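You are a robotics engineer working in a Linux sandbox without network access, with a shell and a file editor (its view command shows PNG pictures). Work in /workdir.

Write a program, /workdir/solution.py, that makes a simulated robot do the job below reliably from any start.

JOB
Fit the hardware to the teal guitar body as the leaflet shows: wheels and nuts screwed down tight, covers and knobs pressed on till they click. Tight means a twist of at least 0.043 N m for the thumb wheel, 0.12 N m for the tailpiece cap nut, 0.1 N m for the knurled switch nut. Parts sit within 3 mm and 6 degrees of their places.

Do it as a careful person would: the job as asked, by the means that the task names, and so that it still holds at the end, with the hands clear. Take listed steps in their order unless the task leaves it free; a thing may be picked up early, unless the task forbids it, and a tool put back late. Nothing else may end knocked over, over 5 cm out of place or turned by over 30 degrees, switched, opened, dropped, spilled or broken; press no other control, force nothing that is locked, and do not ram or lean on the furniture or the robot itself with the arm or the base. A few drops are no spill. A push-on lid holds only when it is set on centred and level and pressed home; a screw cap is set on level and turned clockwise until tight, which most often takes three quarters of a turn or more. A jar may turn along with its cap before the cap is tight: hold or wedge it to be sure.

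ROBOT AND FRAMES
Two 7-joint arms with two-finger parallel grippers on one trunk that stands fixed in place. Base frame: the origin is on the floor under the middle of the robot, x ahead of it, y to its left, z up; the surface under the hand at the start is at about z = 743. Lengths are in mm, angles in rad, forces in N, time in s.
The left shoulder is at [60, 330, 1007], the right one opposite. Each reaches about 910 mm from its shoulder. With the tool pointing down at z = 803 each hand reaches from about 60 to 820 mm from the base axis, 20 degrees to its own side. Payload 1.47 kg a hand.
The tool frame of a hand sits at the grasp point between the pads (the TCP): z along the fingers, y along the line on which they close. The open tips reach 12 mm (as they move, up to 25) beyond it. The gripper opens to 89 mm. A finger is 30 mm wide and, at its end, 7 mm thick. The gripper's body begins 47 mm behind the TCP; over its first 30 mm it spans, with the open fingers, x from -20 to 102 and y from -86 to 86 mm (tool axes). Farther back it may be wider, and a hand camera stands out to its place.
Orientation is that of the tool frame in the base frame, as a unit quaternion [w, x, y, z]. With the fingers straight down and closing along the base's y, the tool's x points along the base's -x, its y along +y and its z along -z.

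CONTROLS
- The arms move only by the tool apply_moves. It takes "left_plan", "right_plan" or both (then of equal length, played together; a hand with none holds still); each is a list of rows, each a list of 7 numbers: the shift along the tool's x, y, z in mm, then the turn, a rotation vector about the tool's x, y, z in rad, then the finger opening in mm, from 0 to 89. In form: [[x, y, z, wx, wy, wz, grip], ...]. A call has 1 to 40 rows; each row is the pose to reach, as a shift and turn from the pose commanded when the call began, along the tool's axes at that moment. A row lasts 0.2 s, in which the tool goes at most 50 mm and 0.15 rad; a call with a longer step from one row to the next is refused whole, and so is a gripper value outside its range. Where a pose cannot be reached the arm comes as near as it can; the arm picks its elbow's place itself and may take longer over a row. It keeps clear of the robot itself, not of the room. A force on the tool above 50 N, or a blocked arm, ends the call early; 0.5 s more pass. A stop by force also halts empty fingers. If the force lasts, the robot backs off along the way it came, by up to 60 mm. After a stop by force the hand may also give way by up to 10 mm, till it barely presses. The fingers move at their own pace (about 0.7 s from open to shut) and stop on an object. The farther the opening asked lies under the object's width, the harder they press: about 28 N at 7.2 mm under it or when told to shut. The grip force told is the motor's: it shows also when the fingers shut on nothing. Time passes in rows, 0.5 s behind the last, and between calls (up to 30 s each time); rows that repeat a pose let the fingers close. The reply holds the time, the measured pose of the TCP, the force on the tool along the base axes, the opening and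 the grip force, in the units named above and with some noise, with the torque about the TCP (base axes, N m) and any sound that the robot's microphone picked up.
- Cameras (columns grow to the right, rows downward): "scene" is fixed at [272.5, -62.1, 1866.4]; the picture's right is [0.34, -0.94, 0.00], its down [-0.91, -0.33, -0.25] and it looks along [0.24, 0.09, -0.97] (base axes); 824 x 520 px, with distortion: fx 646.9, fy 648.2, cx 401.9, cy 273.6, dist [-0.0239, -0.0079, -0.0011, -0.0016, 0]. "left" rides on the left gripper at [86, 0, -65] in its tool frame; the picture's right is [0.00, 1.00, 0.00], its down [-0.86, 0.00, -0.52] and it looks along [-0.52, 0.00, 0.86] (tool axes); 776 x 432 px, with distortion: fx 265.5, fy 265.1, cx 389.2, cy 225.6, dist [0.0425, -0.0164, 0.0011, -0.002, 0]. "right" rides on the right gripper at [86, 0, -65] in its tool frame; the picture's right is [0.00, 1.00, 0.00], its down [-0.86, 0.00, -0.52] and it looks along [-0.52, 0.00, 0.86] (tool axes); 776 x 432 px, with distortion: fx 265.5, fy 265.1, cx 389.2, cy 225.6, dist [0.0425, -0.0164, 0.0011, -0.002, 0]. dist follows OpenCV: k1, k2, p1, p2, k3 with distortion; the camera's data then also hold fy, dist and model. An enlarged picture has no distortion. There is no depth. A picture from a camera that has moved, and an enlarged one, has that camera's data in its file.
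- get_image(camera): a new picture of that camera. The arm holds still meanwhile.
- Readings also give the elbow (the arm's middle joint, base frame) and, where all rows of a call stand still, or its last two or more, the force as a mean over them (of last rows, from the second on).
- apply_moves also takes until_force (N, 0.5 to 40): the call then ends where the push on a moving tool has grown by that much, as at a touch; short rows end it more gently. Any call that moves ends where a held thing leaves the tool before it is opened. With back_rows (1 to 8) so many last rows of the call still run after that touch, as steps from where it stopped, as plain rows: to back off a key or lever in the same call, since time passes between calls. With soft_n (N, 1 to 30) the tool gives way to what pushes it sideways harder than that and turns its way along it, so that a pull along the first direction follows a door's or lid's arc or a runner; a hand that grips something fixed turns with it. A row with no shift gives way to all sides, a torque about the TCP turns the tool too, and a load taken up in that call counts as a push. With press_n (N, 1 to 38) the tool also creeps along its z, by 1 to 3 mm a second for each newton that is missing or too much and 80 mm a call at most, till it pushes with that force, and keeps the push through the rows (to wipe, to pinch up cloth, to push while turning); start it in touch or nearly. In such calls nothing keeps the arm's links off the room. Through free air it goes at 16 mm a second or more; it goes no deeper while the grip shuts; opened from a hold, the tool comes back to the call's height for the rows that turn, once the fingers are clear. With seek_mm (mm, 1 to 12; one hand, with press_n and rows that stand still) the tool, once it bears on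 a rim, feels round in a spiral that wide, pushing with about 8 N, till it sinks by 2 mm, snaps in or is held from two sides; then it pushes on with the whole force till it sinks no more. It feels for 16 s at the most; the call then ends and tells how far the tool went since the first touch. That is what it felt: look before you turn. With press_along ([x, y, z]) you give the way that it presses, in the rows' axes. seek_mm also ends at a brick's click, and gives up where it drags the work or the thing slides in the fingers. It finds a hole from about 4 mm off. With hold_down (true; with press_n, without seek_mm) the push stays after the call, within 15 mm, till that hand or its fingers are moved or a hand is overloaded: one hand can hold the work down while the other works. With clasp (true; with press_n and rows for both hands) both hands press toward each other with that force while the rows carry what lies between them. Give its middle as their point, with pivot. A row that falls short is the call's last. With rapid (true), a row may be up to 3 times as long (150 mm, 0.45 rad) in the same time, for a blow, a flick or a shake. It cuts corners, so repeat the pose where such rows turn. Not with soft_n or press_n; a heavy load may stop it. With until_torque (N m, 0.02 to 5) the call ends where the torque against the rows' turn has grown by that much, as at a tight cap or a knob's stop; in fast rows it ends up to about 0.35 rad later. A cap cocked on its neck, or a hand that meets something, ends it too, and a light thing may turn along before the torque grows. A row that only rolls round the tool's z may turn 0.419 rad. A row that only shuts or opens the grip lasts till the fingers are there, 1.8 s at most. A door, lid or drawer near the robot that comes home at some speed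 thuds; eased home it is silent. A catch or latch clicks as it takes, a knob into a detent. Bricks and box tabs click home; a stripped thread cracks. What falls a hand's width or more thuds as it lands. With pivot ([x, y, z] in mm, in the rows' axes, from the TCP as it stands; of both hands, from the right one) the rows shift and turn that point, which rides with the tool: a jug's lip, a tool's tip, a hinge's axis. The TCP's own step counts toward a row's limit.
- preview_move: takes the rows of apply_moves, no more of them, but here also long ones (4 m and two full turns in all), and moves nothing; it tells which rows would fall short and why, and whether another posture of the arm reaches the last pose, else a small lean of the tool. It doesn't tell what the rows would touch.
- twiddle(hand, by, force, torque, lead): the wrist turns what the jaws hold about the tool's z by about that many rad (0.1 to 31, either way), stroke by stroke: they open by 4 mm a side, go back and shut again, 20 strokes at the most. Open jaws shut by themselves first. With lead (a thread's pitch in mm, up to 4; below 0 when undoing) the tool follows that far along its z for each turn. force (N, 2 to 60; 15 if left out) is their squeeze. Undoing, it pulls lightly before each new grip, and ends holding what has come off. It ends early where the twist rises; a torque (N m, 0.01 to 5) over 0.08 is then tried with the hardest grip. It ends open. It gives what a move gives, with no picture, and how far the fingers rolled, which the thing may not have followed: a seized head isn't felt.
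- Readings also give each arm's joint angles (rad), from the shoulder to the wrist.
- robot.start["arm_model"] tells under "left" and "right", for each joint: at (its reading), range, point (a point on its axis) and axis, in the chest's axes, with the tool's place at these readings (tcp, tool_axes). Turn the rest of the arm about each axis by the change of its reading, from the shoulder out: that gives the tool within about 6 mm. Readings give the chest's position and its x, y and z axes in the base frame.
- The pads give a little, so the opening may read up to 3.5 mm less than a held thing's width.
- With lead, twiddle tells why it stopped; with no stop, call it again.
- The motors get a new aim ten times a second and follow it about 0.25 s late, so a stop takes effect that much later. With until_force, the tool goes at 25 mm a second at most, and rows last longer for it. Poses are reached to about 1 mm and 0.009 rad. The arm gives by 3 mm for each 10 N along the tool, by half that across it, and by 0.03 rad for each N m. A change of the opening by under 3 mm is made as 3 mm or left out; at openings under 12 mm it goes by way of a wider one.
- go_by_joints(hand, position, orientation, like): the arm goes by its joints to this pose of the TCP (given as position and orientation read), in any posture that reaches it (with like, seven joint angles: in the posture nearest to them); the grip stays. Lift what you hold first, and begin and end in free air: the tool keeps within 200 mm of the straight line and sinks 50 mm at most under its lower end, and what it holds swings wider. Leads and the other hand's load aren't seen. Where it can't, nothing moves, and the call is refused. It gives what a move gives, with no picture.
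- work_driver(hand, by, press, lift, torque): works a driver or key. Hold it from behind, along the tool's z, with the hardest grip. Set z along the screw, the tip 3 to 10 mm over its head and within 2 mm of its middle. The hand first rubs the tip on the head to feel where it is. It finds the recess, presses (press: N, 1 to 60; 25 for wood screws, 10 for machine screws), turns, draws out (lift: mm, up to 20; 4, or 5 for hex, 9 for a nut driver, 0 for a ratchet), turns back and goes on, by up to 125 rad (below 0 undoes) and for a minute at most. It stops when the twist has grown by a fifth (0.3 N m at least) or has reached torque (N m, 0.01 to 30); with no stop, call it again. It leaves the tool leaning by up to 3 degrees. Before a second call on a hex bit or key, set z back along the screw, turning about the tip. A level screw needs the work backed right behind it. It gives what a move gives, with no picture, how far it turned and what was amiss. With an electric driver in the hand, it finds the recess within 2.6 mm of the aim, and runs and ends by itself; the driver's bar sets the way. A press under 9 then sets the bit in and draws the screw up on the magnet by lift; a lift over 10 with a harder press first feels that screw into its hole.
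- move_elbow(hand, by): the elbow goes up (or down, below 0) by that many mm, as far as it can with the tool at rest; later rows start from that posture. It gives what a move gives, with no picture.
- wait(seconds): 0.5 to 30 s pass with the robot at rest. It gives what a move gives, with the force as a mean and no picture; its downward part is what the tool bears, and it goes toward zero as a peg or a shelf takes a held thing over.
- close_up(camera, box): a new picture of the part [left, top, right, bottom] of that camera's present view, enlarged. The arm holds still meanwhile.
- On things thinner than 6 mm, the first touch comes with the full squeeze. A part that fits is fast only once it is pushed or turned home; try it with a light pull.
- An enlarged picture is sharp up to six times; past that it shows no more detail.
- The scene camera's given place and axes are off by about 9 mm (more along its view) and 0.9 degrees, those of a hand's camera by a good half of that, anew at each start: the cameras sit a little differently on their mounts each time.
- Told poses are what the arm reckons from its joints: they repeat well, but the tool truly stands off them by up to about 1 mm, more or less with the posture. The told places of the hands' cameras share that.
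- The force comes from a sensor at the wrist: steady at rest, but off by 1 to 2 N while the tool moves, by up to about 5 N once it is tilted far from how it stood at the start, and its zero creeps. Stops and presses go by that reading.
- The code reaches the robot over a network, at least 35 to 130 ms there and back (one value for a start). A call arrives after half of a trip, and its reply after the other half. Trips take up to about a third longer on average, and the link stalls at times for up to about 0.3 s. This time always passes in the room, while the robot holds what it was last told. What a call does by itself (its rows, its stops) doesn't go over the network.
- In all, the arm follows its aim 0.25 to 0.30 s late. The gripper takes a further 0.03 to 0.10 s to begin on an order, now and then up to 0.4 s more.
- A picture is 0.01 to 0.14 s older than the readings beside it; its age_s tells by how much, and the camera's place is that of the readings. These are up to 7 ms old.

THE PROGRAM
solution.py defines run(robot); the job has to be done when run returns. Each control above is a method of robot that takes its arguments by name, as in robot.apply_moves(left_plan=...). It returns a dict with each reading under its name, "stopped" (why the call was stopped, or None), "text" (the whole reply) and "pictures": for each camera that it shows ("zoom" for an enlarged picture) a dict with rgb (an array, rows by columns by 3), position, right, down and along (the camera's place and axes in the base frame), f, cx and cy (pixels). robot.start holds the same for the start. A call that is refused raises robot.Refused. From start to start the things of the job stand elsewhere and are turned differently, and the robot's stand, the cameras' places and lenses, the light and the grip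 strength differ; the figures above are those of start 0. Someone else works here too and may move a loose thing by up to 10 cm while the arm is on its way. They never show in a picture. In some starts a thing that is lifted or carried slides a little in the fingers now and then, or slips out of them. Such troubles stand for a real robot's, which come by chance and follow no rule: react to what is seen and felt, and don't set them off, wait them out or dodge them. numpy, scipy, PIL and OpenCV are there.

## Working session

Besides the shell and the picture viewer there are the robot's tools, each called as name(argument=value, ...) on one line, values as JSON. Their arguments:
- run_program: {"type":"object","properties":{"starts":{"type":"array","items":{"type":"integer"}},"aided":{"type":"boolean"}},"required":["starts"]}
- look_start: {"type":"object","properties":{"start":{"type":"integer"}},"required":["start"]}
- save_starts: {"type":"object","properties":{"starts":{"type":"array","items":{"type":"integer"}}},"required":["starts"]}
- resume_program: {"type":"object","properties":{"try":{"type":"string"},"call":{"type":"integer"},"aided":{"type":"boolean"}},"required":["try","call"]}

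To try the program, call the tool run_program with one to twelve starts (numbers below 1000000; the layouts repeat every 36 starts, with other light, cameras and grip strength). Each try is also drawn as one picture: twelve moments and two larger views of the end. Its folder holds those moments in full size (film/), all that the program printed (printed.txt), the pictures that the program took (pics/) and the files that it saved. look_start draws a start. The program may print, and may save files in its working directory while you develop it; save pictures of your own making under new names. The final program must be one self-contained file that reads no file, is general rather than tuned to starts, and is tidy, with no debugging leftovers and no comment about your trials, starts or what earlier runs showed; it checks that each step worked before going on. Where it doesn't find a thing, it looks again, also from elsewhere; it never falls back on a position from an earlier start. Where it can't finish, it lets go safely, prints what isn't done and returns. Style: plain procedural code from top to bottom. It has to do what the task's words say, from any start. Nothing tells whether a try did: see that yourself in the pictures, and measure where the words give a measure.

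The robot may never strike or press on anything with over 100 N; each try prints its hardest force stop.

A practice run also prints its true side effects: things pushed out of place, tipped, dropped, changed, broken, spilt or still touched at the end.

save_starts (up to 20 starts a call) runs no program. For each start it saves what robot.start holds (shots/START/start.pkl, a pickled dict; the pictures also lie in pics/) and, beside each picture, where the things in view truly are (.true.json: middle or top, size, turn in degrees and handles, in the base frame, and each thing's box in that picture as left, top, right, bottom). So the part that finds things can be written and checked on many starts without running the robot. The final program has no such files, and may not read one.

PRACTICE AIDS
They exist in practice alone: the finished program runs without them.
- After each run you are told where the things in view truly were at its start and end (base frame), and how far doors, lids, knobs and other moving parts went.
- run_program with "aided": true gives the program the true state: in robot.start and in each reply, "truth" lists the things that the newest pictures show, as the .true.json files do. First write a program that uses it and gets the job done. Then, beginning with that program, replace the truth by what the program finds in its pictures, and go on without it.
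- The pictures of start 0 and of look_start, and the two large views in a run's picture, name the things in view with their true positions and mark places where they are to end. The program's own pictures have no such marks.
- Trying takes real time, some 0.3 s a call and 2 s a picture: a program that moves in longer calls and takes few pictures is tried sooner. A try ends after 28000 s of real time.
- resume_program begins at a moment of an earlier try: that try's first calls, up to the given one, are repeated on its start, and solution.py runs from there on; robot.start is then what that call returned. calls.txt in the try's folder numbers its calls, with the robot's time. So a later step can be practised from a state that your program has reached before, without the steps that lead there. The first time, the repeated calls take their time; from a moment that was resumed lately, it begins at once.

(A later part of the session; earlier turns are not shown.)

run_program(starts=[57,58,60,46,66,67,62,50], aided=true)

```text
start 57: the program ran to its end; ended at 265 s after 218 calls; force stops 0; side effects: none; picture: runs/049_start57/film.png
truly, at the start (base frame, mm): saddle bridge middle [515.0, 389.0, 746.0], turned -24.0 degrees; tailpiece middle [693.0, 263.0, 746.0], turned -1.0 degrees; switch ring middle [571.0, 287.0, 756.0], turned -90.0 degrees; soapbar pickup middle [431.0, -326.0, 751.0], turned -92.0 degrees; soapbar pickup middle [532.0, -346.0, 751.0], turned -157.0 degrees; knurled switch nut middle [571.0, 237.0, 756.0], turned -90.0 degrees; soapbar cover middle [911.0, 222.0, 747.0], turned -103.0 degrees; thumb wheel middle [343.0, 75.0, 743.0], turned 161.0 degrees; tailpiece cap nut middle [447.0, 357.0, 747.0], turned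 -84.0 degrees; soapbar cover middle [673.0, -344.0, 747.0], turned -138.0 degrees; thumb wheel middle [645.0, 223.0, 743.0], turned -70.0 degrees; tailpiece cap nut middle [797.0, 220.0, 747.0], turned -98.0 degrees; gold knob middle [714.0, 354.0, 747.0], turned -60.0 degrees; black knob middle [652.0, 318.0, 747.0], turned 179.0 degrees; gold knob middle [581.0, 362.0, 747.0], turned -155.0 degrees; black knob middle [400.0, 222.0, 747.0], turned -100.0 degrees
truly, at the end (base frame, mm): saddle bridge middle [515.0, 389.0, 746.0], turned -24.0 degrees; tailpiece middle [693.0, 263.0, 746.0], turned -1.0 degrees; switch ring middle [571.0, 287.0, 756.0], turned -90.0 degrees; soapbar pickup middle [431.0, -326.0, 751.0], turned -92.0 degrees; soapbar pickup middle [532.0, -346.0, 751.0], turned -157.0 degrees; knurled switch nut middle [571.0, 237.0, 756.0], turned -90.0 degrees; soapbar cover middle [585.0, 101.0, 792.0], turned -90.0 degrees; thumb wheel middle [343.0, 75.0, 743.0], turned 161.0 degrees; tailpiece cap nut middle [447.0, 357.0, 747.0], turned -84.0 degrees; soapbar cover middle [673.0, -344.0, 747.0], turned -138.0 degrees; thumb wheel middle [645.0, 223.0, 743.0], turned -70.0 degrees; tailpiece cap nut middle [797.0, 220.0, 747.0], turned -98.0 degrees; gold knob middle [714.0, 354.0, 747.0], turned -60.0 degrees; black knob middle [652.0, 318.0, 747.0], turned 179.0 degrees; gold knob middle [581.0, 362.0, 747.0], turned -155.0 degrees; black knob middle [400.0, 222.0, 747.0], turned -100.0 degrees
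208 191 16 found True
208 191 FAR cover [911.17, 221.59, 739.69] [-0.001, -0.0, 2.908]
256 213 taken [774.58, 267.98, 739.97] [0.003, -0.0, 3.024]

start 58: the program ran to its end; ended at 319 s after 222 calls; force stops 0; side effects: none; picture: runs/049_start58/film.png
truly, at the start (base frame, mm): saddle bridge middle [457.0, 455.0, 746.0], turned -54.0 degrees; tailpiece middle [872.0, 265.0, 746.0], turned -12.0 degrees; switch ring middle [521.0, 287.0, 756.0], turned -90.0 degrees; soapbar pickup middle [400.0, -338.0, 751.0], turned -70.0 degrees; soapbar pickup middle [531.0, -348.0, 751.0], turned -85.0 degrees; knurled switch nut middle [521.0, 237.0, 756.0], turned -90.0 degrees; soapbar cover middle [623.0, 332.0, 747.0], turned -156.0 degrees; thumb wheel middle [663.0, 259.0, 743.0], turned -176.0 degrees; tailpiece cap nut middle [681.0, 323.0, 747.0], turned -175.0 degrees; soapbar cover middle [786.0, -321.0, 747.0], turned -100.0 degrees; thumb wheel middle [348.0, 250.0, 743.0], turned -128.0 degrees; tailpiece cap nut middle [453.0, 197.0, 747.0], turned -10.0 degrees; gold knob middle [528.0, 385.0, 747.0], turned -135.0 degrees; black knob middle [293.0, 149.0, 747.0], turned 50.0 degrees; gold knob middle [611.0, 240.0, 747.0], turned -30.0 degrees; black knob middle [361.0, 347.0, 747.0], turned -93.0 degrees
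truly, at the end (base frame, mm): saddle bridge middle [457.0, 455.0, 746.0], turned -54.0 degrees; tailpiece middle [490.0, 100.0, 791.0], turned -90.0 degrees; switch ring middle [521.0, 287.0, 756.0], turned -90.0 degrees; soapbar pickup middle [400.0, -338.0, 751.0], turned -70.0 degrees; soapbar pickup middle [531.0, -348.0, 751.0], turned -85.0 degrees; knurled switch nut middle [521.0, 237.0, 756.0], turned -90.0 degrees; soapbar cover middle [623.0, 332.0, 747.0], turned -156.0 degrees; thumb wheel middle [663.0, 259.0, 743.0], turned -176.0 degrees; tailpiece cap nut middle [681.0, 323.0, 747.0], turned -175.0 degrees; soapbar cover middle [786.0, -321.0, 747.0], turned -100.0 degrees; thumb wheel middle [348.0, 250.0, 743.0], turned -128.0 degrees; gold knob middle [528.0, 385.0, 747.0], turned -135.0 degrees; black knob middle [293.0, 149.0, 747.0], turned 50.0 degrees; gold knob middle [611.0, 240.0, 747.0], turned -30.0 degrees; black knob middle [361.0, 347.0, 747.0], turned -93.0 degrees; guitar body middle [490.0, -51.0, 780.0], turned -90.0 degrees
199 172 16 found True
199 172 FAR tailpiece [869.84, 266.42, 738.53] [-0.002, 0.002, 1.362]
244 185 SETBACK the tailpiece is not where it was
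308 217 taken [761.63, 295.06, 739.1] [-0.001, 0.002, 0.772]

start 60: the program ran to its end; ended at 251 s after 205 calls; force stops 0; side effects: none; picture: runs/049_start60/film.png
truly, at the start (base frame, mm): saddle bridge middle [883.0, 306.0, 746.0], turned 57.0 degrees; tailpiece middle [682.0, 314.0, 746.0], turned 7.0 degrees; switch ring middle [623.0, 349.0, 756.0], turned -90.0 degrees; soapbar pickup middle [417.0, -297.0, 751.0], turned 86.0 degrees; soapbar pickup middle [590.0, -280.0, 751.0], turned 1.0 degrees; knurled switch nut middle [622.0, 299.0, 756.0], turned -90.0 degrees; soapbar cover middle [752.0, 347.0, 747.0], turned 20.0 degrees; thumb wheel middle [522.0, 479.0, 743.0], turned 30.0 degrees; tailpiece cap nut middle [466.0, 265.0, 747.0], turned 119.0 degrees; soapbar cover middle [692.0, -287.0, 747.0], turned -113.0 degrees; thumb wheel middle [788.0, 232.0, 743.0], turned -164.0 degrees; tailpiece cap nut middle [525.0, 296.0, 755.0], turned 69.0 degrees; gold knob middle [395.0, 419.0, 747.0], turned -95.0 degrees; black knob middle [505.0, 432.0, 747.0], turned -135.0 degrees; gold knob middle [344.0, 135.0, 747.0], turned 76.0 degrees; black knob middle [376.0, 364.0, 747.0], turned -29.0 degrees
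truly, at the end (base frame, mm): saddle bridge middle [540.0, 150.0, 791.0], turned 90.0 degrees; tailpiece middle [682.0, 314.0, 746.0], turned 7.0 degrees; switch ring middle [623.0, 349.0, 756.0], turned -90.0 degrees; soapbar pickup middle [417.0, -297.0, 751.0], turned 86.0 degrees; soapbar pickup middle [590.0, -280.0, 751.0], turned 1.0 degrees; knurled switch nut middle [622.0, 299.0, 756.0], turned -90.0 degrees; soapbar cover middle [752.0, 347.0, 747.0], turned 20.0 degrees; thumb wheel middle [522.0, 479.0, 743.0], turned 30.0 degrees; tailpiece cap nut middle [466.0, 265.0, 747.0], turned 119.0 degrees; soapbar cover middle [692.0, -287.0, 747.0], turned -113.0 degrees; thumb wheel middle [788.0, 232.0, 743.0], turned -164.0 degrees; tailpiece cap nut middle [525.0, 296.0, 755.0], turned 69.0 degrees; gold knob middle [395.0, 419.0, 747.0], turned -95.0 degrees; black knob middle [505.0, 432.0, 747.0], turned -135.0 degrees; gold knob middle [344.0, 135.0, 747.0], turned 76.0 degrees; black knob middle [376.0, 364.0, 747.0], turned -29.0 degrees
197 180 16 found True
197 180 FAR saddle bridge [882.95, 306.15, 739.76] [-0.0, 0.001, 2.566]
241 200 taken [800.29, 250.54, 740.37] [0.002, -0.001, 2.589]

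start 46: the program ran to its end; ended at 246 s after 197 calls; force stops 0; side effects: none; picture: runs/049_start46/film.png
truly, at the start (base frame, mm): saddle bridge middle [623.0, 263.0, 746.0], turned 1.0 degrees; tailpiece middle [668.0, 253.0, 746.0], turned 0.0 degrees; switch ring middle [521.0, 287.0, 756.0], turned -90.0 degrees; soapbar pickup middle [341.0, -347.0, 751.0], turned 180.0 degrees; soapbar pickup middle [455.0, -341.0, 751.0], turned -116.0 degrees; knurled switch nut middle [521.0, 237.0, 756.0], turned -90.0 degrees; soapbar cover middle [821.0, 198.0, 747.0], turned 87.0 degrees; thumb wheel middle [680.0, 14.0, 743.0], turned -47.0 degrees; tailpiece cap nut middle [388.0, 229.0, 747.0], turned -102.0 degrees; soapbar cover middle [572.0, -343.0, 747.0], turned -124.0 degrees; thumb wheel middle [732.0, 353.0, 743.0], turned -118.0 degrees; tailpiece cap nut middle [596.0, 359.0, 747.0], turned -108.0 degrees; gold knob middle [502.0, 402.0, 747.0], turned -105.0 degrees; black knob middle [336.0, 227.0, 747.0], turned -149.0 degrees; gold knob middle [481.0, 346.0, 747.0], turned 21.0 degrees; black knob middle [385.0, 394.0, 747.0], turned -55.0 degrees
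truly, at the end (base frame, mm): saddle bridge middle [623.0, 263.0, 746.0], turned 1.0 degrees; tailpiece middle [668.0, 253.0, 746.0], turned 0.0 degrees; switch ring middle [521.0, 287.0, 756.0], turned -90.0 degrees; soapbar pickup middle [341.0, -347.0, 751.0], turned 180.0 degrees; soapbar pickup middle [455.0, -341.0, 751.0], turned -116.0 degrees; knurled switch nut middle [521.0, 237.0, 756.0], turned -90.0 degrees; soapbar cover middle [535.0, 102.0, 792.0], turned 90.0 degrees; thumb wheel middle [680.0, 14.0, 743.0], turned -47.0 degrees; tailpiece cap nut middle [388.0, 229.0, 747.0], turned -102.0 degrees; soapbar cover middle [572.0, -343.0, 747.0], turned -124.0 degrees; thumb wheel middle [732.0, 353.0, 743.0], turned -118.0 degrees; tailpiece cap nut middle [596.0, 359.0, 747.0], turned -108.0 degrees; gold knob middle [502.0, 402.0, 747.0], turned -105.0 degrees; black knob middle [336.0, 227.0, 747.0], turned -149.0 degrees; gold knob middle [481.0, 346.0, 747.0], turned 21.0 degrees; black knob middle [385.0, 394.0, 747.0], turned -55.0 degrees
186 170 16 found True
186 170 FAR cover [820.89, 197.44, 739.78] [-0.001, -0.0, 3.095]
236 192 taken [755.9, 218.46, 740.39] [0.005, -0.0, 3.137]

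start 66: the program ran to its end; ended at 294 s after 212 calls; force stops 0; side effects: none; picture: runs/049_start66/film.png
truly, at the start (base frame, mm): saddle bridge middle [812.0, 186.0, 746.0], turned 79.0 degrees; tailpiece middle [608.0, 260.0, 746.0], turned 174.0 degrees; switch ring middle [521.0, 237.0, 756.0], turned -90.0 degrees; soapbar pickup middle [340.0, -371.0, 751.0], turned -89.0 degrees; soapbar pickup middle [497.0, -396.0, 751.0], turned -50.0 degrees; knurled switch nut middle [521.0, 187.0, 756.0], turned -90.0 degrees; soapbar cover middle [780.0, 278.0, 747.0], turned 28.0 degrees; thumb wheel middle [297.0, 34.0, 743.0], turned 53.0 degrees; tailpiece cap nut middle [495.0, 306.0, 747.0], turned 179.0 degrees; soapbar cover middle [602.0, -386.0, 747.0], turned -80.0 degrees; thumb wheel middle [437.0, 346.0, 743.0], turned 162.0 degrees; tailpiece cap nut middle [310.0, 285.0, 747.0], turned -38.0 degrees; gold knob middle [559.0, 317.0, 747.0], turned -25.0 degrees; black knob middle [497.0, 350.0, 747.0], turned -56.0 degrees; gold knob middle [393.0, 266.0, 747.0], turned -5.0 degrees; black knob middle [340.0, 211.0, 747.0], turned -117.0 degrees
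truly, at the end (base frame, mm): saddle bridge middle [536.0, 52.0, 791.0], turned 90.0 degrees; tailpiece middle [608.0, 260.0, 746.0], turned 174.0 degrees; switch ring middle [521.0, 237.0, 756.0], turned -90.0 degrees; soapbar pickup middle [340.0, -371.0, 751.0], turned -89.0 degrees; soapbar pickup middle [497.0, -396.0, 751.0], turned -50.0 degrees; knurled switch nut middle [521.0, 187.0, 756.0], turned -90.0 degrees; soapbar cover middle [780.0, 278.0, 747.0], turned 28.0 degrees; thumb wheel middle [297.0, 34.0, 743.0], turned 53.0 degrees; tailpiece cap nut middle [495.0, 306.0, 747.0], turned 179.0 degrees; soapbar cover middle [602.0, -386.0, 747.0], turned -80.0 degrees; thumb wheel middle [437.0, 346.0, 743.0], turned 162.0 degrees; tailpiece cap nut middle [310.0, 285.0, 747.0], turned -38.0 degrees; gold knob middle [559.0, 317.0, 747.0], turned -25.0 degrees; gold knob middle [393.0, 266.0, 747.0], turned -5.0 degrees; black knob middle [340.0, 211.0, 747.0], turned -117.0 degrees; guitar body middle [490.0, -101.0, 780.0], turned -90.0 degrees
185 164 16 found True
185 164 FAR saddle bridge [811.7, 186.09, 740.2] [-0.0, -0.001, 2.958]
224 177 SETBACK the saddle bridge is not where it was
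285 207 taken [688.13, 224.87, 741.18] [0.002, -0.0, 2.96]

start 67: the program ran to its end; ended at 5 s after 2 calls; force stops 0; side effects: none; picture: runs/049_start67/film.png
truly, at the start (base frame, mm): saddle bridge middle [582.0, 314.0, 746.0], turned 3.0 degrees; tailpiece middle [541.0, 470.0, 746.0], turned 176.0 degrees; switch ring middle [517.0, 337.0, 756.0], turned -94.0 degrees; soapbar pickup middle [360.0, -298.0, 751.0], turned -82.0 degrees; soapbar pickup middle [512.0, -271.0, 751.0], turned -93.0 degrees; knurled switch nut middle [514.0, 287.0, 756.0], turned -94.0 degrees; soapbar cover middle [824.0, 310.0, 747.0], turned -166.0 degrees; thumb wheel middle [652.0, 407.0, 743.0], turned -95.0 degrees; tailpiece cap nut middle [624.0, 263.0, 747.0], turned 85.0 degrees; soapbar cover middle [618.0, -282.0, 747.0], turned -153.0 degrees; thumb wheel middle [716.0, 278.0, 743.0], turned -1.0 degrees; tailpiece cap nut middle [378.0, 378.0, 747.0], turned 5.0 degrees; gold knob middle [430.0, 449.0, 747.0], turned 159.0 degrees; black knob middle [493.0, 420.0, 747.0], turned 56.0 degrees; gold knob middle [334.0, 449.0, 747.0], turned -134.0 degrees; black knob middle [630.0, 340.0, 747.0], turned -4.0 degrees
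truly, at the end (base frame, mm): saddle bridge middle [582.0, 314.0, 746.0], turned 3.0 degrees; tailpiece middle [541.0, 470.0, 746.0], turned 176.0 degrees; switch ring middle [517.0, 337.0, 756.0], turned -94.0 degrees; soapbar pickup middle [360.0, -298.0, 751.0], turned -82.0 degrees; soapbar pickup middle [512.0, -271.0, 751.0], turned -93.0 degrees; knurled switch nut middle [514.0, 287.0, 756.0], turned -94.0 degrees; soapbar cover middle [824.0, 310.0, 747.0], turned -166.0 degrees; thumb wheel middle [652.0, 407.0, 743.0], turned -95.0 degrees; tailpiece cap nut middle [624.0, 263.0, 747.0], turned 85.0 degrees; soapbar cover middle [618.0, -282.0, 747.0], turned -153.0 degrees; thumb wheel middle [716.0, 278.0, 743.0], turned -1.0 degrees; tailpiece cap nut middle [378.0, 378.0, 747.0], turned 5.0 degrees; gold knob middle [430.0, 449.0, 747.0], turned 159.0 degrees; black knob middle [493.0, 420.0, 747.0], turned 56.0 degrees; gold knob middle [334.0, 449.0, 747.0], turned -134.0 degrees; black knob middle [630.0, 340.0, 747.0], turned -4.0 degrees
5 2 the left hand has no free way
5 2 the left hand has no free way
5 2 the left hand has no free way
CRASH Stuck('the right hand cannot get its bearings on the guitar body') [('run', 2302), ('go', 2322), ('get_bearings', 2137)]

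start 62: the program ran to its end; ended at 298 s after 197 calls; force stops 0; side effects: none; picture: runs/049_start62/film.png
truly, at the start (base frame, mm): saddle bridge middle [686.0, 116.0, 746.0], turned 3.0 degrees; tailpiece middle [808.0, 265.0, 746.0], turned -61.0 degrees; switch ring middle [545.0, 234.0, 756.0], turned -91.0 degrees; soapbar pickup middle [330.0, -371.0, 751.0], turned 62.0 degrees; soapbar pickup middle [539.0, -383.0, 751.0], turned 8.0 degrees; knurled switch nut middle [544.0, 184.0, 756.0], turned -91.0 degrees; soapbar cover middle [630.0, 239.0, 747.0], turned -84.0 degrees; thumb wheel middle [317.0, 175.0, 743.0], turned -40.0 degrees; tailpiece cap nut middle [360.0, 194.0, 747.0], turned 62.0 degrees; soapbar cover middle [812.0, -293.0, 747.0], turned 65.0 degrees; thumb wheel middle [439.0, 339.0, 743.0], turned 10.0 degrees; tailpiece cap nut middle [579.0, 325.0, 747.0], turned 39.0 degrees; gold knob middle [341.0, 277.0, 747.0], turned 29.0 degrees; black knob middle [406.0, 249.0, 747.0], turned 91.0 degrees; gold knob middle [688.0, 333.0, 747.0], turned 162.0 degrees; black knob middle [293.0, 38.0, 747.0], turned -50.0 degrees
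truly, at the end (base frame, mm): tailpiece middle [592.0, -6.0, 791.0], turned -120.0 degrees; switch ring middle [545.0, 234.0, 756.0], turned -91.0 degrees; soapbar pickup middle [330.0, -371.0, 751.0], turned 62.0 degrees; soapbar pickup middle [539.0, -383.0, 751.0], turned 8.0 degrees; knurled switch nut middle [544.0, 184.0, 756.0], turned -91.0 degrees; soapbar cover middle [630.0, 239.0, 747.0], turned -84.0 degrees; thumb wheel middle [317.0, 175.0, 743.0], turned -40.0 degrees; tailpiece cap nut middle [360.0, 194.0, 747.0], turned 62.0 degrees; soapbar cover middle [535.0, 53.0, 792.0], turned 115.0 degrees; thumb wheel middle [439.0, 339.0, 743.0], turned 10.0 degrees; tailpiece cap nut middle [579.0, 325.0, 747.0], turned 39.0 degrees; gold knob middle [341.0, 277.0, 747.0], turned 29.0 degrees; black knob middle [406.0, 249.0, 747.0], turned 91.0 degrees; gold knob middle [688.0, 333.0, 747.0], turned 162.0 degrees; black knob middle [293.0, 38.0, 747.0], turned -50.0 degrees; guitar body middle [490.0, -101.0, 780.0], turned -90.0 degrees
200 156 16 found True
200 156 FAR cover [810.82, -293.11, 739.45] [0.001, -0.0, 2.71]
234 166 taken [811.6, -293.43, 740.32] [0.001, -0.001, 2.709]
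249 171 FAR tailpiece [807.86, 264.44, 739.5] [-0.0, 0.001, 0.505]
287 192 taken [749.9, 263.15, 739.87] [-0.001, 0.002, 0.498]

start 50: the program ran to its end; ended at 252 s after 180 calls; force stops 0; side effects: none; picture: runs/049_start50/film.png
truly, at the start (base frame, mm): saddle bridge middle [662.0, 403.0, 746.0], turned -151.0 degrees; tailpiece middle [484.0, 393.0, 746.0], turned 36.0 degrees; switch ring middle [508.0, 300.0, 756.0], turned -93.0 degrees; soapbar pickup middle [369.0, -334.0, 751.0], turned -92.0 degrees; soapbar pickup middle [510.0, -353.0, 751.0], turned -94.0 degrees; knurled switch nut middle [506.0, 250.0, 756.0], turned -93.0 degrees; soapbar cover middle [801.0, 292.0, 747.0], turned -146.0 degrees; thumb wheel middle [378.0, 215.0, 743.0], turned 71.0 degrees; tailpiece cap nut middle [565.0, 209.0, 747.0], turned -27.0 degrees; soapbar cover middle [720.0, -278.0, 747.0], turned 132.0 degrees; thumb wheel middle [694.0, 90.0, 743.0], turned -103.0 degrees; tailpiece cap nut middle [363.0, 283.0, 747.0], turned 101.0 degrees; gold knob middle [398.0, 410.0, 747.0], turned -123.0 degrees; black knob middle [336.0, 353.0, 747.0], turned 76.0 degrees; gold knob middle [597.0, 335.0, 747.0], turned -108.0 degrees; black knob middle [671.0, 216.0, 747.0], turned 125.0 degrees
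truly, at the end (base frame, mm): saddle bridge middle [662.0, 403.0, 746.0], turned -151.0 degrees; tailpiece middle [484.0, 393.0, 746.0], turned 36.0 degrees; switch ring middle [508.0, 300.0, 756.0], turned -93.0 degrees; soapbar pickup middle [369.0, -334.0, 751.0], turned -92.0 degrees; soapbar pickup middle [510.0, -353.0, 751.0], turned -94.0 degrees; knurled switch nut middle [506.0, 250.0, 756.0], turned -93.0 degrees; soapbar cover middle [535.0, 102.0, 792.0], turned 90.0 degrees; thumb wheel middle [378.0, 215.0, 743.0], turned 71.0 degrees; tailpiece cap nut middle [565.0, 209.0, 747.0], turned -27.0 degrees; soapbar cover middle [720.0, -278.0, 747.0], turned 132.0 degrees; thumb wheel middle [694.0, 90.0, 743.0], turned -103.0 degrees; tailpiece cap nut middle [363.0, 283.0, 747.0], turned 101.0 degrees; gold knob middle [398.0, 410.0, 747.0], turned -123.0 degrees; black knob middle [336.0, 353.0, 747.0], turned 76.0 degrees; gold knob middle [597.0, 335.0, 747.0], turned -108.0 degrees; black knob middle [671.0, 216.0, 747.0], turned 125.0 degrees
190 153 16 found True
190 153 FAR cover [800.7, 292.29, 739.7] [0.001, 0.0, 2.169]
240 175 taken [759.77, 294.19, 739.81] [-0.002, 0.001, 2.205]
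```

```bash
cd /workdir && ./tr 049_start67 0 8 200; grep -n "def park" -A45 p3.py
```

```text
1 1.6 l rise [502.7,364.2,1054.7] F [0.1,0.0,0.1] w 88.8 
2 5.1 go_by_j l swing_elbow [490.1,164.8,1020.4] F [0.1,0.0,-0.4] w 88.8 
PRINT the left hand has no free way
PRINT the left hand has no free way
PRINT the left hand has no free way
Traceback (most recent call last):
  File "solution.py",line 2302,in run
    try: (go if 'go' in globals() else _run)(robot)
         ~~~~~~~~~~~~~~~~~~~~~~~~~~~~~~~~~~~^^^^^^^
  File "solution.py",line 2322,in go
    begin(robot); get_bearings(); checkpoint('bearings'); print(len(S.loose),'found',all_found()); dump()
                  ~~~~~~~~~~~~^^
  File "solution.py",line 2137,in get_bearings
    raise Stuck(f"the {hand} hand cannot get its bearings on the guitar body")
>.Stuck: the right hand cannot get its bearings on the guitar body

445:def park(hand):
446-    """Put the hand out of the other's way, high above its own side of the table."""
447-    place = np.array([430, SHOULDER[hand][1], 1270])
448-    if norm(S.tool[hand][:3, 3] - place) > 20:
449-        if is_twisted(hand):
450-            swing_elbow(hand, 0)
451-        travel(hand, any_heading(hand, place))
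452-
453-
454-def other(hand):
455-    return "left" if hand == "right" else "right"
456-
457-
458-def use(hand):
459-    """Make way for this hand, and take the body to be where its arm reckons it."""
460-    park(other(hand))
461-    S.body = S.body_by.get(hand, S.body)
462-    if is_twisted(hand, 0.6) and S.held[hand] is None:
463-        swing_elbow(hand, 0)
```

```bash
cd /workdir && cat p3.py
```

```text
# ---------------------------------------------------------------- the robot

S = Bag()  # all that is known so far; begin() sets it up
HANDS = ("left", "right")
SHOULDER = {"left": np.array([60.0, 330, 1007]), "right": np.array([60.0, -330, 1007])}
JOINT_SIGNS = {"left": np.array([-1, 1, -1, 1, -1, 1, -1]), "right": np.ones(7)}
FINGERS_DOWN = frame(turn=(0, np.pi, 0))
MOUNT_SLACK = np.array([5, 5, 5, 0.01, 0.01, 0.01])


class Setback(Exception):
    """A step did not work; its text says why."""


class NoWay(Setback):
    """The hand cannot get there, and stays clear of everything."""


class Stuck(Exception):
    """The job cannot go on; its text says why."""


def call(control, **arguments):
    try:
        reply = getattr(S.robot, control)(**arguments)
    except S.robot.Refused as why:
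        S.aimed = dict(S.tool)
        raise Setback(f"the robot refused: {why}") from why
    if "left_position" in reply:
        S.readings = reply
        S.tool = {hand: tool_in(reply, hand) for hand in HANDS}
    sounds = [line for line in reply["text"].split("\n") if line.startswith("heard")]
    S.clicks += any("snap" in line or "click" in line for line in sounds)
    return reply


def tool_in(reply, hand):
    w, x, y, z = reply[hand + "_orientation"]
    return frame(reply[hand + "_position"], Rotation.from_quat([x, y, z, w]).as_rotvec())


def width(hand):
    return S.readings[hand + "_grip_width"]


def force_on(hand):
    return np.array(S.readings[hand + "_wrist_force"])


def joint_angles(hand):
    return np.array(S.readings[hand + "_joint angles"])


def pointing_down(place, heading, pitch=0.0, roll=0.0):
    """A tool pose. The camera looks along heading; a positive pitch swings the fingers toward the camera's side."""
    return level(place, heading) @ FINGERS_DOWN @ frame(turn=(0, pitch, 0)) @ frame(turn=(roll, 0, 0))


def bearing(hand, T):
    return np.arctan2(*(T[:2, 3] - SHOULDER[hand][:2])[::-1])


def wrist_angle(hand, T):
    """The last joint's angle at T with the elbow up. It cannot pass half a turn."""
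    return wrap(bearing(hand, T) - yaw_of(T) - np.pi)


def within_reach(hand, T, spare=15):
    """Whether the arm is long enough for T, and need not reach across close in front of the trunk."""
    to_wrist = T[:3, 3] - 247 * T[:3, 2] - SHOULDER[hand]
    axial, across = to_wrist @ T[:3, 2], -np.sign(SHOULDER[hand][1]) * np.arctan2(to_wrist[1], to_wrist[0])
    return 100 < np.hypot(axial, norm(to_wrist - axial * T[:3, 2]) - 76) < 649 - spare and across < 1.3 - spare / 200


def spin_to(hand, start, goal):
    """The hand's turn about the vertical from where it is to the goal, the way round that the wrist allows."""
    wrist = joint_angles(hand)[6] * JOINT_SIGNS[hand][6]
    spin = wrist + wrap(wrist_angle(hand, start) - wrist) - wrist_angle(hand, goal)
    return spin + wrap(bearing(hand, goal) - bearing(hand, start))


def between(A, B, step, spin=None):
    """Poses from A to B in rows of at most step mm, turning about the vertical by spin."""
    spin = wrap(yaw_of(B) - yaw_of(A)) if spin is None else spin
    rest = turn_of(inv(A) @ frame(turn=-spin * UP) @ B)
    n = int(max(1, np.ceil(norm(B[:3, 3] - A[:3, 3]) / step), np.ceil((abs(spin) + norm(rest)) / 0.135)))
    poses = []
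    for share in np.arange(1, n + 1) / n:
        poses.append(frame(turn=share * spin * UP) @ A @ frame(turn=share * rest))
        poses[-1][:3, 3] = A[:3, 3] + share * (B[:3, 3] - A[:3, 3])
    return poses


def play(hand, poses, **options):
    """Take the tool through the poses. Returns the last reply; it ends at the first stop.

    Rows count from the pose last commanded, which the robot does not tell: S.aimed keeps track of it.
    """
    origin = S.aimed[hand]
    for first in range(0, len(poses), 40):
        moves = [inv(origin) @ T for T in poses[first:first + 40]]
        rows = [[*map(float, T[:3, 3]), *map(float, turn_of(T)), float(S.opening[hand])] for T in moves]
        reply = call("apply_moves", **{hand + "_plan": rows}, **options)
        if reply["stopped"]:
            break
        origin = origin @ moves[-1]
    miss = inv(origin) @ S.tool[hand]
    if options and (reply["stopped"] or "press_n" in options):
        way = unit(moves[-1][:3, 3] if reply["stopped"] else np.array(options.get("press_along", UP)))
        S.aimed[hand] = origin @ frame(way * (way @ miss[:3, 3]))
    elif reply["stopped"] or norm(miss[:3, 3]) > 4 or norm(turn_of(miss)) > 0.04:
        S.aimed[hand] = S.tool[hand]
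    else:
        share = 0 if options else 0.3 if norm(origin[:3, 3] - S.aimed[hand][:3, 3]) < 60 else 0.7
        S.aimed[hand] = origin @ frame(share * miss[:3, 3], share * turn_of(miss))
    return reply


def move(hand, goal, step=40, rest=0, **options):
    start = S.aimed[hand]
    return play(hand, between(start, goal, step, spin_to(hand, start, goal)) + [goal] * rest, **options)


def rise(hand, by, step=8):
    return move(hand, shifted(S.aimed[hand], by * UP), step)


def pause(hand, rows=2):
    aimed = S.aimed[hand]
    if not play(hand, [aimed] * rows)["stopped"]:
        S.aimed[hand] = aimed


def settle_on(hand, goal, within=0.8):
    """Bring the tool to rest at the goal, a short way off. The arm skips tiny steps, so it hops to mend a miss."""
    poses = between(S.aimed[hand], goal, 12, spin_to(hand, S.aimed[hand], goal))
    for _ in range(4):
        if play(hand, poses + [goal])["stopped"]:
            raise Setback(f"the {hand} hand was stopped: {S.readings['stopped']}")
        miss = inv(goal) @ S.tool[hand]
        if norm(miss[:2, 3]) < within and norm(turn_of(miss)) < 0.012:
            return
        poses = between(S.aimed[hand], shifted(goal, 2 * UP), 12) + [goal]
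    if norm(miss[:3, 3]) > 3 or norm(turn_of(miss)) > 0.04:
        raise Setback(f"the {hand} hand does not get where it should")


def set_opening(hand, opening):
    if opening != S.opening[hand]:
        S.opening[hand] = opening
        pause(hand, 1)


def lower(hand, by, force=3.0, step=2):
    """Go straight down, but stop at a touch. Tells whether there was one."""
    return move(hand, shifted(S.aimed[hand], -by * UP), step, until_force=force)["stopped"] is not None


def look(hand, points=None):
    """A picture from the hand's camera: all of its view, or a close-up that holds the points."""
    if points is None:
        picture = call("get_image", camera=hand)["pictures"][hand]
    else:
        lens = S.lens[hand]
        lens.camera = S.tool[hand] @ S.mount[hand]
        pixels = project(lens, points)
        low, high = pixels.min(0).clip(0, lens.size), pixels.max(0).clip(0, lens.size)
        half = lens.size / 2 * np.clip(((high - low + 6) / lens.size).max(), 1 / 6, 1)
        middle = np.clip((low + high) / 2, half, lens.size - half)
        box = [int(k) for k in (*(middle - half), *(middle + half))]
        picture = call("close_up", camera=hand, box=box)["pictures"]["zoom"]
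    return hand_view(hand, picture, S.tool[hand], width(hand))


def hand_view(hand, picture, tool, opening):
    """The camera's pose is taken from the tool's, so that what is seen and what is read agree."""
    view = view_of(picture)
    view.tool, view.blockers = tool, finger_solids(tool, opening)
    view.told = view.camera = tool @ S.mount[hand]
    return view


def corners_of(kind, T, margin):
    """Points that a close-up of the part should hold."""
    part = PARTS[kind]
    outline = footprint(kind, margin)
    return apply(T, np.concatenate([np.c_[outline, np.full(len(outline), z)] for z in (0, part.height)]))


def is_round(kind):
    return PARTS[kind].length == PARTS[kind].width


def footprint(kind, margin=0.0):
    part = PARTS[kind]
    if is_round(kind):
        return circle(part.width / 2 + margin, 16)
    return oblong(part.length + 2 * margin, part.width + 2 * margin)


def underside(kind, margin=0.0):
    """Points round the rim of a part's underside, and along its middle or round its hub."""
    outline, shares = footprint(kind, margin), [0] if is_round(kind) else np.arange(12) / 12
    rim = np.array([a + (b - a) * share for a, b in zip(outline, np.roll(outline, 1, 0)) for share in shares])
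    if kind == "thumb wheel":
        return np.r_[np.c_[rim, np.full(len(rim), 3)], np.c_[rim / 2, np.zeros(len(rim))]]
    return np.c_[np.r_[rim, rim * (1, 0)], np.zeros(2 * len(rim))]


# ---------------------------------------------------------------- what stands in the way

MAP_ORIGIN, MAP_SIZE = np.array([100, -650]), np.array([1000, 1450])  # one cell per mm
ROUGH_TABLE_Z = 741


def table_z():
    return ROUGH_TABLE_Z if S.body is None else S.body[2, 3] - BODY_HEIGHT


def cells(points):
    return np.clip(np.rint(points[..., :2] - MAP_ORIGIN), 0, MAP_SIZE - 1).astype(np.int32)


def raise_map(heights, T, outline, top):
    ring = cells(apply(T, np.c_[outline, np.zeros(len(outline))]))
    low, high = ring.min(0), ring.max(0) + 1
    patch = heights[low[0]:high[0], low[1]:high[1]]
    inside = cv2.fillPoly(np.zeros(patch.shape, np.uint8), [np.ascontiguousarray((ring - low)[:, ::-1])], 1)
    patch[inside > 0] = np.maximum(patch[inside > 0], top)


def ground_map():
    """Heights of what a part can lie on: table, mat, peg board and body."""
    heights = np.full(MAP_SIZE, table_z(), np.float32)
    for T, thing in ((S.mat, MAT), (S.board, BOARD)):
        if T is not None:
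            raise_map(heights, T, oblong(thing.length, thing.width), table_z() + thing.height)
    floor = heights.copy()
    raise_map(heights, S.body, OUTLINE, S.body[2, 3])
    for at in CAVITIES:
        raise_map(floor, S.body, oblong(*CAVITY) + at, S.body[2, 3] - CAVITY_DEPTH)
    return np.where(floor > table_z() + 20, floor, heights)


def obstacle_map(without=None, with_loose=True):
    """Heights of everything that is known, but for one part or all loose ones."""
    if S.body is None:
        return np.full(MAP_SIZE, ROUGH_TABLE_Z + 110, np.float32)
    heights = ground_map()
    for at, fitting in FITTINGS.items():
        if fitting.solids:
            for radius, height in ((7.2, 2.5), (6 if at == SWITCH else 4, fitting.edges[:, 2].max() + 1)):
                raise_map(heights, S.body, circle(radius) + at, S.body[2, 3] + height)
    for at in PEGS if S.board is not None else []:
        raise_map(heights, S.board, circle(3) + at, table_z() + BOARD.height + 5)
    for part in S.fitted + (S.loose if with_loose else []):
        if part is not without:
            T = pose_of(part)
            top = corners_of(part.kind, T, 0)[:, 2].max()
            if part.kind == "tailpiece":
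                raise_map(heights, T, oblong(61, 18), top)
                top -= 7
            raise_map(heights, T, footprint(part.kind), top)
    if S.leaflet is not None:
        depth = LEAFLET.height * np.sin(LEAFLET.lean)
        for x in np.arange(0, depth, 5):
            strip = oblong(depth + 60 - x, LEAFLET.width + 16) + ((depth + 60 + x) / 2 - 8, 0)
            raise_map(heights, S.leaflet, strip, table_z() + (x + 5) / np.tan(LEAFLET.lean))
    heights[:, cells(np.array([0, S.wall - 8]))[1]:] = 2000
    return heights


def pose_of(part):
    return part.pose if part.on_body is None else S.body @ part.on_body


def widened(heights, margin):
    return cv2.dilate(heights, cv2.getStructuringElement(cv2.MORPH_ELLIPSE, (2 * margin + 1,) * 2))


def gripper_points(opening):
    """Points spread over the undersides of the gripper's boxes, and up the wrist."""
    points = []
    for x0, x1, y0, y1, z0, z1 in gripper_boxes(opening):
        step = 3.5 if z1 > 0 else 9
        xs, ys = (np.linspace(a, b, 2 + int((b - a) / step)) for a, b in ((x0, x1), (y0, y1)))
        points += [(x, y, z1) for x in xs for y in ys] + [(x, y, z0) for x in (x0, x1) for y in (y0, y1)]
    return np.array(points)


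def headroom(heights, T, points):
    """How far the points, carried by T, could sink before they meet something."""
    points = apply(T, points)
    at = cells(points)
    return float((points[:, 2] - heights[at[:, 0], at[:, 1]]).min())


def carried_points(hand, opening):
    """Points over the gripper and what it holds."""
    points = [gripper_points(width(hand))]
    if S.held[hand] is None:
        return np.concatenate(points + [gripper_points(opening)])
    kind = S.held[hand].kind
    return np.concatenate(points + [apply(S.in_hand[hand], underside(kind)), corners_of(kind, S.in_hand[hand], 0)])


# ---------------------------------------------------------------- ways for the arm

def arm_at(hand, angles):
    """The joints' places and axes, and the tool's pose, at these joint angles."""
    model, T = S.arm_model[hand], S.chest
    places, axes = [], []
    for point, axis, angle in zip(np.array(model["point"]), np.array(model["axis"]), angles - model["at"]):
        places.append(apply(T, point))
        axes.append(T[:3, :3] @ axis)
        T = T @ frame(point, axis * angle) @ frame(-point)
    return np.array(places), np.array(axes), T @ frame(model["tcp"], turn_of(np.transpose(model["tool_axes"])))


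def wall_gap(places, axes):
    """How far the housings of elbow and wrist stand off the wall."""
    return S.wall - max(places[3, 1] + 75 * abs(axes[3, 1]) + 55, places[5, 1] + 60 * abs(axes[5, 1]) + 45)


UNDER_WRIST = np.c_[np.concatenate([circle(radius, 16) for radius in (20, 45, 70, 95)]), np.full(64, -62)]


def rehearse(hand, poses, heights):
    """The least gap to the wall as the arm follows the poses (-inf if it cannot), and its last joint angles."""
    angles = joint_angles(hand)
    low, high = np.transpose(S.arm_model[hand]["range"]) + [[0.15], [-0.15]]
    low[4], high[4], low[5] = -2.3, 2.3, 0.12  # beyond these the wrist flips over
    low, high = np.minimum(low, angles - 0.03), np.maximum(high, angles + 0.03)
    gaps = []
    for goal in poses:
        if not within_reach(hand, goal, spare=4):
            return -np.inf, angles
        for _ in range(2):
            places, axes, T = arm_at(hand, angles)
            miss = np.r_[goal[:3, 3] - T[:3, 3], turn_of(goal @ inv(T))]
            angles = angles + pinv(np.c_[np.cross(axes, T[:3, 3] - places), axes].T) @ miss
        wrist_hits = tilt_of(goal) > 0.4 and headroom(heights, frame(places[5]), UNDER_WRIST) < 0
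        if wrist_hits or (angles < low).any() or (angles > high).any():
            return -np.inf, angles
        gaps.append(wall_gap(places, axes))
    return min(gaps), angles


# Each schedule lists stops: the place (start, halfway, goal) and the share of the hand's turn made by then.
SCHEDULES = ([(1, 0.5)], [(0, 1), (1, 1)], [(1, 0), (1, 1)], [(1, 0), (2, 0)])


def clear_heights(path, heights, points, slope):
    """For each pose of a path, a height that clears everything there; they change by slope mm a row at most."""
    needed = [max(T[2, 3] + 10 - headroom(heights, T, points) for T in [A] + between(A, B, 12))
              for A, B in zip(path, path[1:])]
    needed = np.maximum([needed[0]] + needed, needed + [needed[-1]])
    rows = np.arange(len(path))
    return (needed - slope * abs(rows[:, None] - rows)).max(1)


def way_to(hand, goal, heights, points, below):
    """Poses that rise clear of everything, and poses that cross to above the goal and come down on it; or None.

    A part is carried slowly and low, so that it comes to no harm if it falls.
    """
    start, laden = S.aimed[hand], S.held[hand] is not None
    spin = spin_to(hand, start, goal)
    rest = turn_of(inv(start) @ frame(turn=-spin * UP) @ goal)
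    middle = (start[:3, 3] + goal[:3, 3]) / 2
    inward = unit(np.r_[500, SHOULDER[hand][1] / 2, middle[2]] - middle)
    least_gap = min(15, wall_gap(*arm_at(hand, joint_angles(hand))[:2]) - 3)
    ways = []
    for detour in (0, 70, 140):
        places = [start[:3, 3], middle + detour * inward, goal[:3, 3]]
        for schedule in SCHEDULES:
            stops = [(0, 0), *schedule, (2, 1)]
            poses = [frame(turn=share * spin * UP) @ start @ frame(turn=share * rest) for _, share in stops]
            poses = [shifted(T, places[k] - T[:3, 3]) for T, (k, _) in zip(poses, stops)]
            legs = zip(poses, poses[1:], np.diff([share for _, share in stops]) * spin)
            path = [start] + [T for A, B, turn in legs for T in between(A, B, 22 if laden else 45, turn)]
            zs = np.maximum(clear_heights(path, heights, points, 22 if laden else 0), min(start[2, 3], goal[2, 3]))
            path = [shifted(T, (z - T[2, 3] if laden else max(0, z - T[2, 3])) * UP) for T, z in zip(path, zs)]
            ascent = between(start, path[0], 20) if abs(path[0][2, 3] - start[2, 3]) > 1 else []
            descent = between(path[-1], goal, 20) if abs(path[-1][2, 3] - goal[2, 3]) > 1 else []
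            gap, angles = rehearse(hand, ascent + path[1:] + descent + [shifted(goal, -below * UP)], heights)
            if gap > least_gap and zs.max() < 1300:
                cost = max(zs.max(), min(start[2, 3], goal[2, 3]) + 40) + 2 * len(path) + 3 * max(0, 35 - gap)
                ways.append((cost + 60 * abs(angles[2]), ascent, path[1:] + descent))
        if ways and min(len(ascent) for _, ascent, _ in ways) < 7:
            break
    return min(ways, key=lambda way: way[0])[1:] if ways else None


def travel(hand, goals, opening=None, below=0):
    """Go to the first of the goals to which there is a way, with room to go on that far below. Tells which it is."""
    opening = S.opening[hand] if opening is None else opening
    heights, points = widened(obstacle_map(), 10), carried_points(hand, opening)
    if S.held[hand] is not None:
        heights = np.maximum(heights, table_z() + 14)  # in case a part lies where none is known
    ways = ((k, way_to(hand, goal, heights, points, below)) for k, goal in enumerate(goals))
    for k, (ascent, onward) in islice(((k, way) for k, way in ways if way is not None), 2):
        path = [ascent[-1] if ascent else S.aimed[hand]] + onward
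        if opening != S.opening[hand] and ascent:
            play(hand, ascent)
            ascent = []
        S.opening[hand] = opening
        reply = play(hand, ascent + onward + [goals[k]] * 2)
        if reply["stopped"]:
            raise Setback(f"the {hand} hand was stopped on its way: {reply['stopped']}")
        if distance(S.tool[hand], goals[k]) < 9:
            return k
        back = path[np.argmin([distance(S.tool[hand], T) for T in path])::-1]  # it fell short: back the way it came
        play(hand, between(S.aimed[hand], back[0], 20) + back[1:])
    raise NoWay(f"the {hand} hand has no free way")


def any_heading(hand, place, pitch=0.0):
    """Tool poses at a place, the one with the wrist in the middle of its range first."""
    ahead = bearing(hand, frame(place)) + np.pi
    return [pointing_down(place, ahead + turn, pitch) for turn in (0, 0.8, 1.6, -0.8)]


def is_twisted(hand, drift=1.0):
    """Whether the arm is in a posture from which straight moves may not bring it back."""
    angles = joint_angles(hand)
    return abs(angles[2]) > drift or abs(angles[4]) > 2.4 or angles[5] < 0.05 or not within_reach(hand, S.tool[hand], 3)


def swing_elbow(hand, swing):
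    """The elbow drifts round as the hand turns here and there. Bring it back over the shoulder, or that far beside."""
    goals = any_heading(hand, (490, SHOULDER[hand][1] / 2, 1020))
    if is_twisted(hand, 1.4):
        rise(hand, max(0, 1020 - S.aimed[hand][2, 3]), step=20)
    else:
        travel(hand, goals)
    x, y, z, w = Rotation.from_matrix(goals[0][:3, :3]).as_quat()
    call("go_by_joints", hand=hand, position=goals[0][:3, 3].tolist(), orientation=[w, x, y, z],
         like=[0.37 - swing, -0.06, swing, 1.95, 0, 1.25, 0])
    S.aimed[hand] = S.tool[hand]


def park(hand):
    """Put the hand out of the other's way, high above its own side of the table."""
    place = np.array([430, SHOULDER[hand][1], 1270])
    if norm(S.tool[hand][:3, 3] - place) > 20:
        if is_twisted(hand):
            swing_elbow(hand, 0)
        travel(hand, any_heading(hand, place))


def other(hand):
    return "left" if hand == "right" else "right"


def use(hand):
    """Make way for this hand, and take the body to be where its arm reckons it."""
    park(other(hand))
    S.body = S.body_by.get(hand, S.body)
    if is_twisted(hand, 0.6) and S.held[hand] is None:
        swing_elbow(hand, 0)
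```

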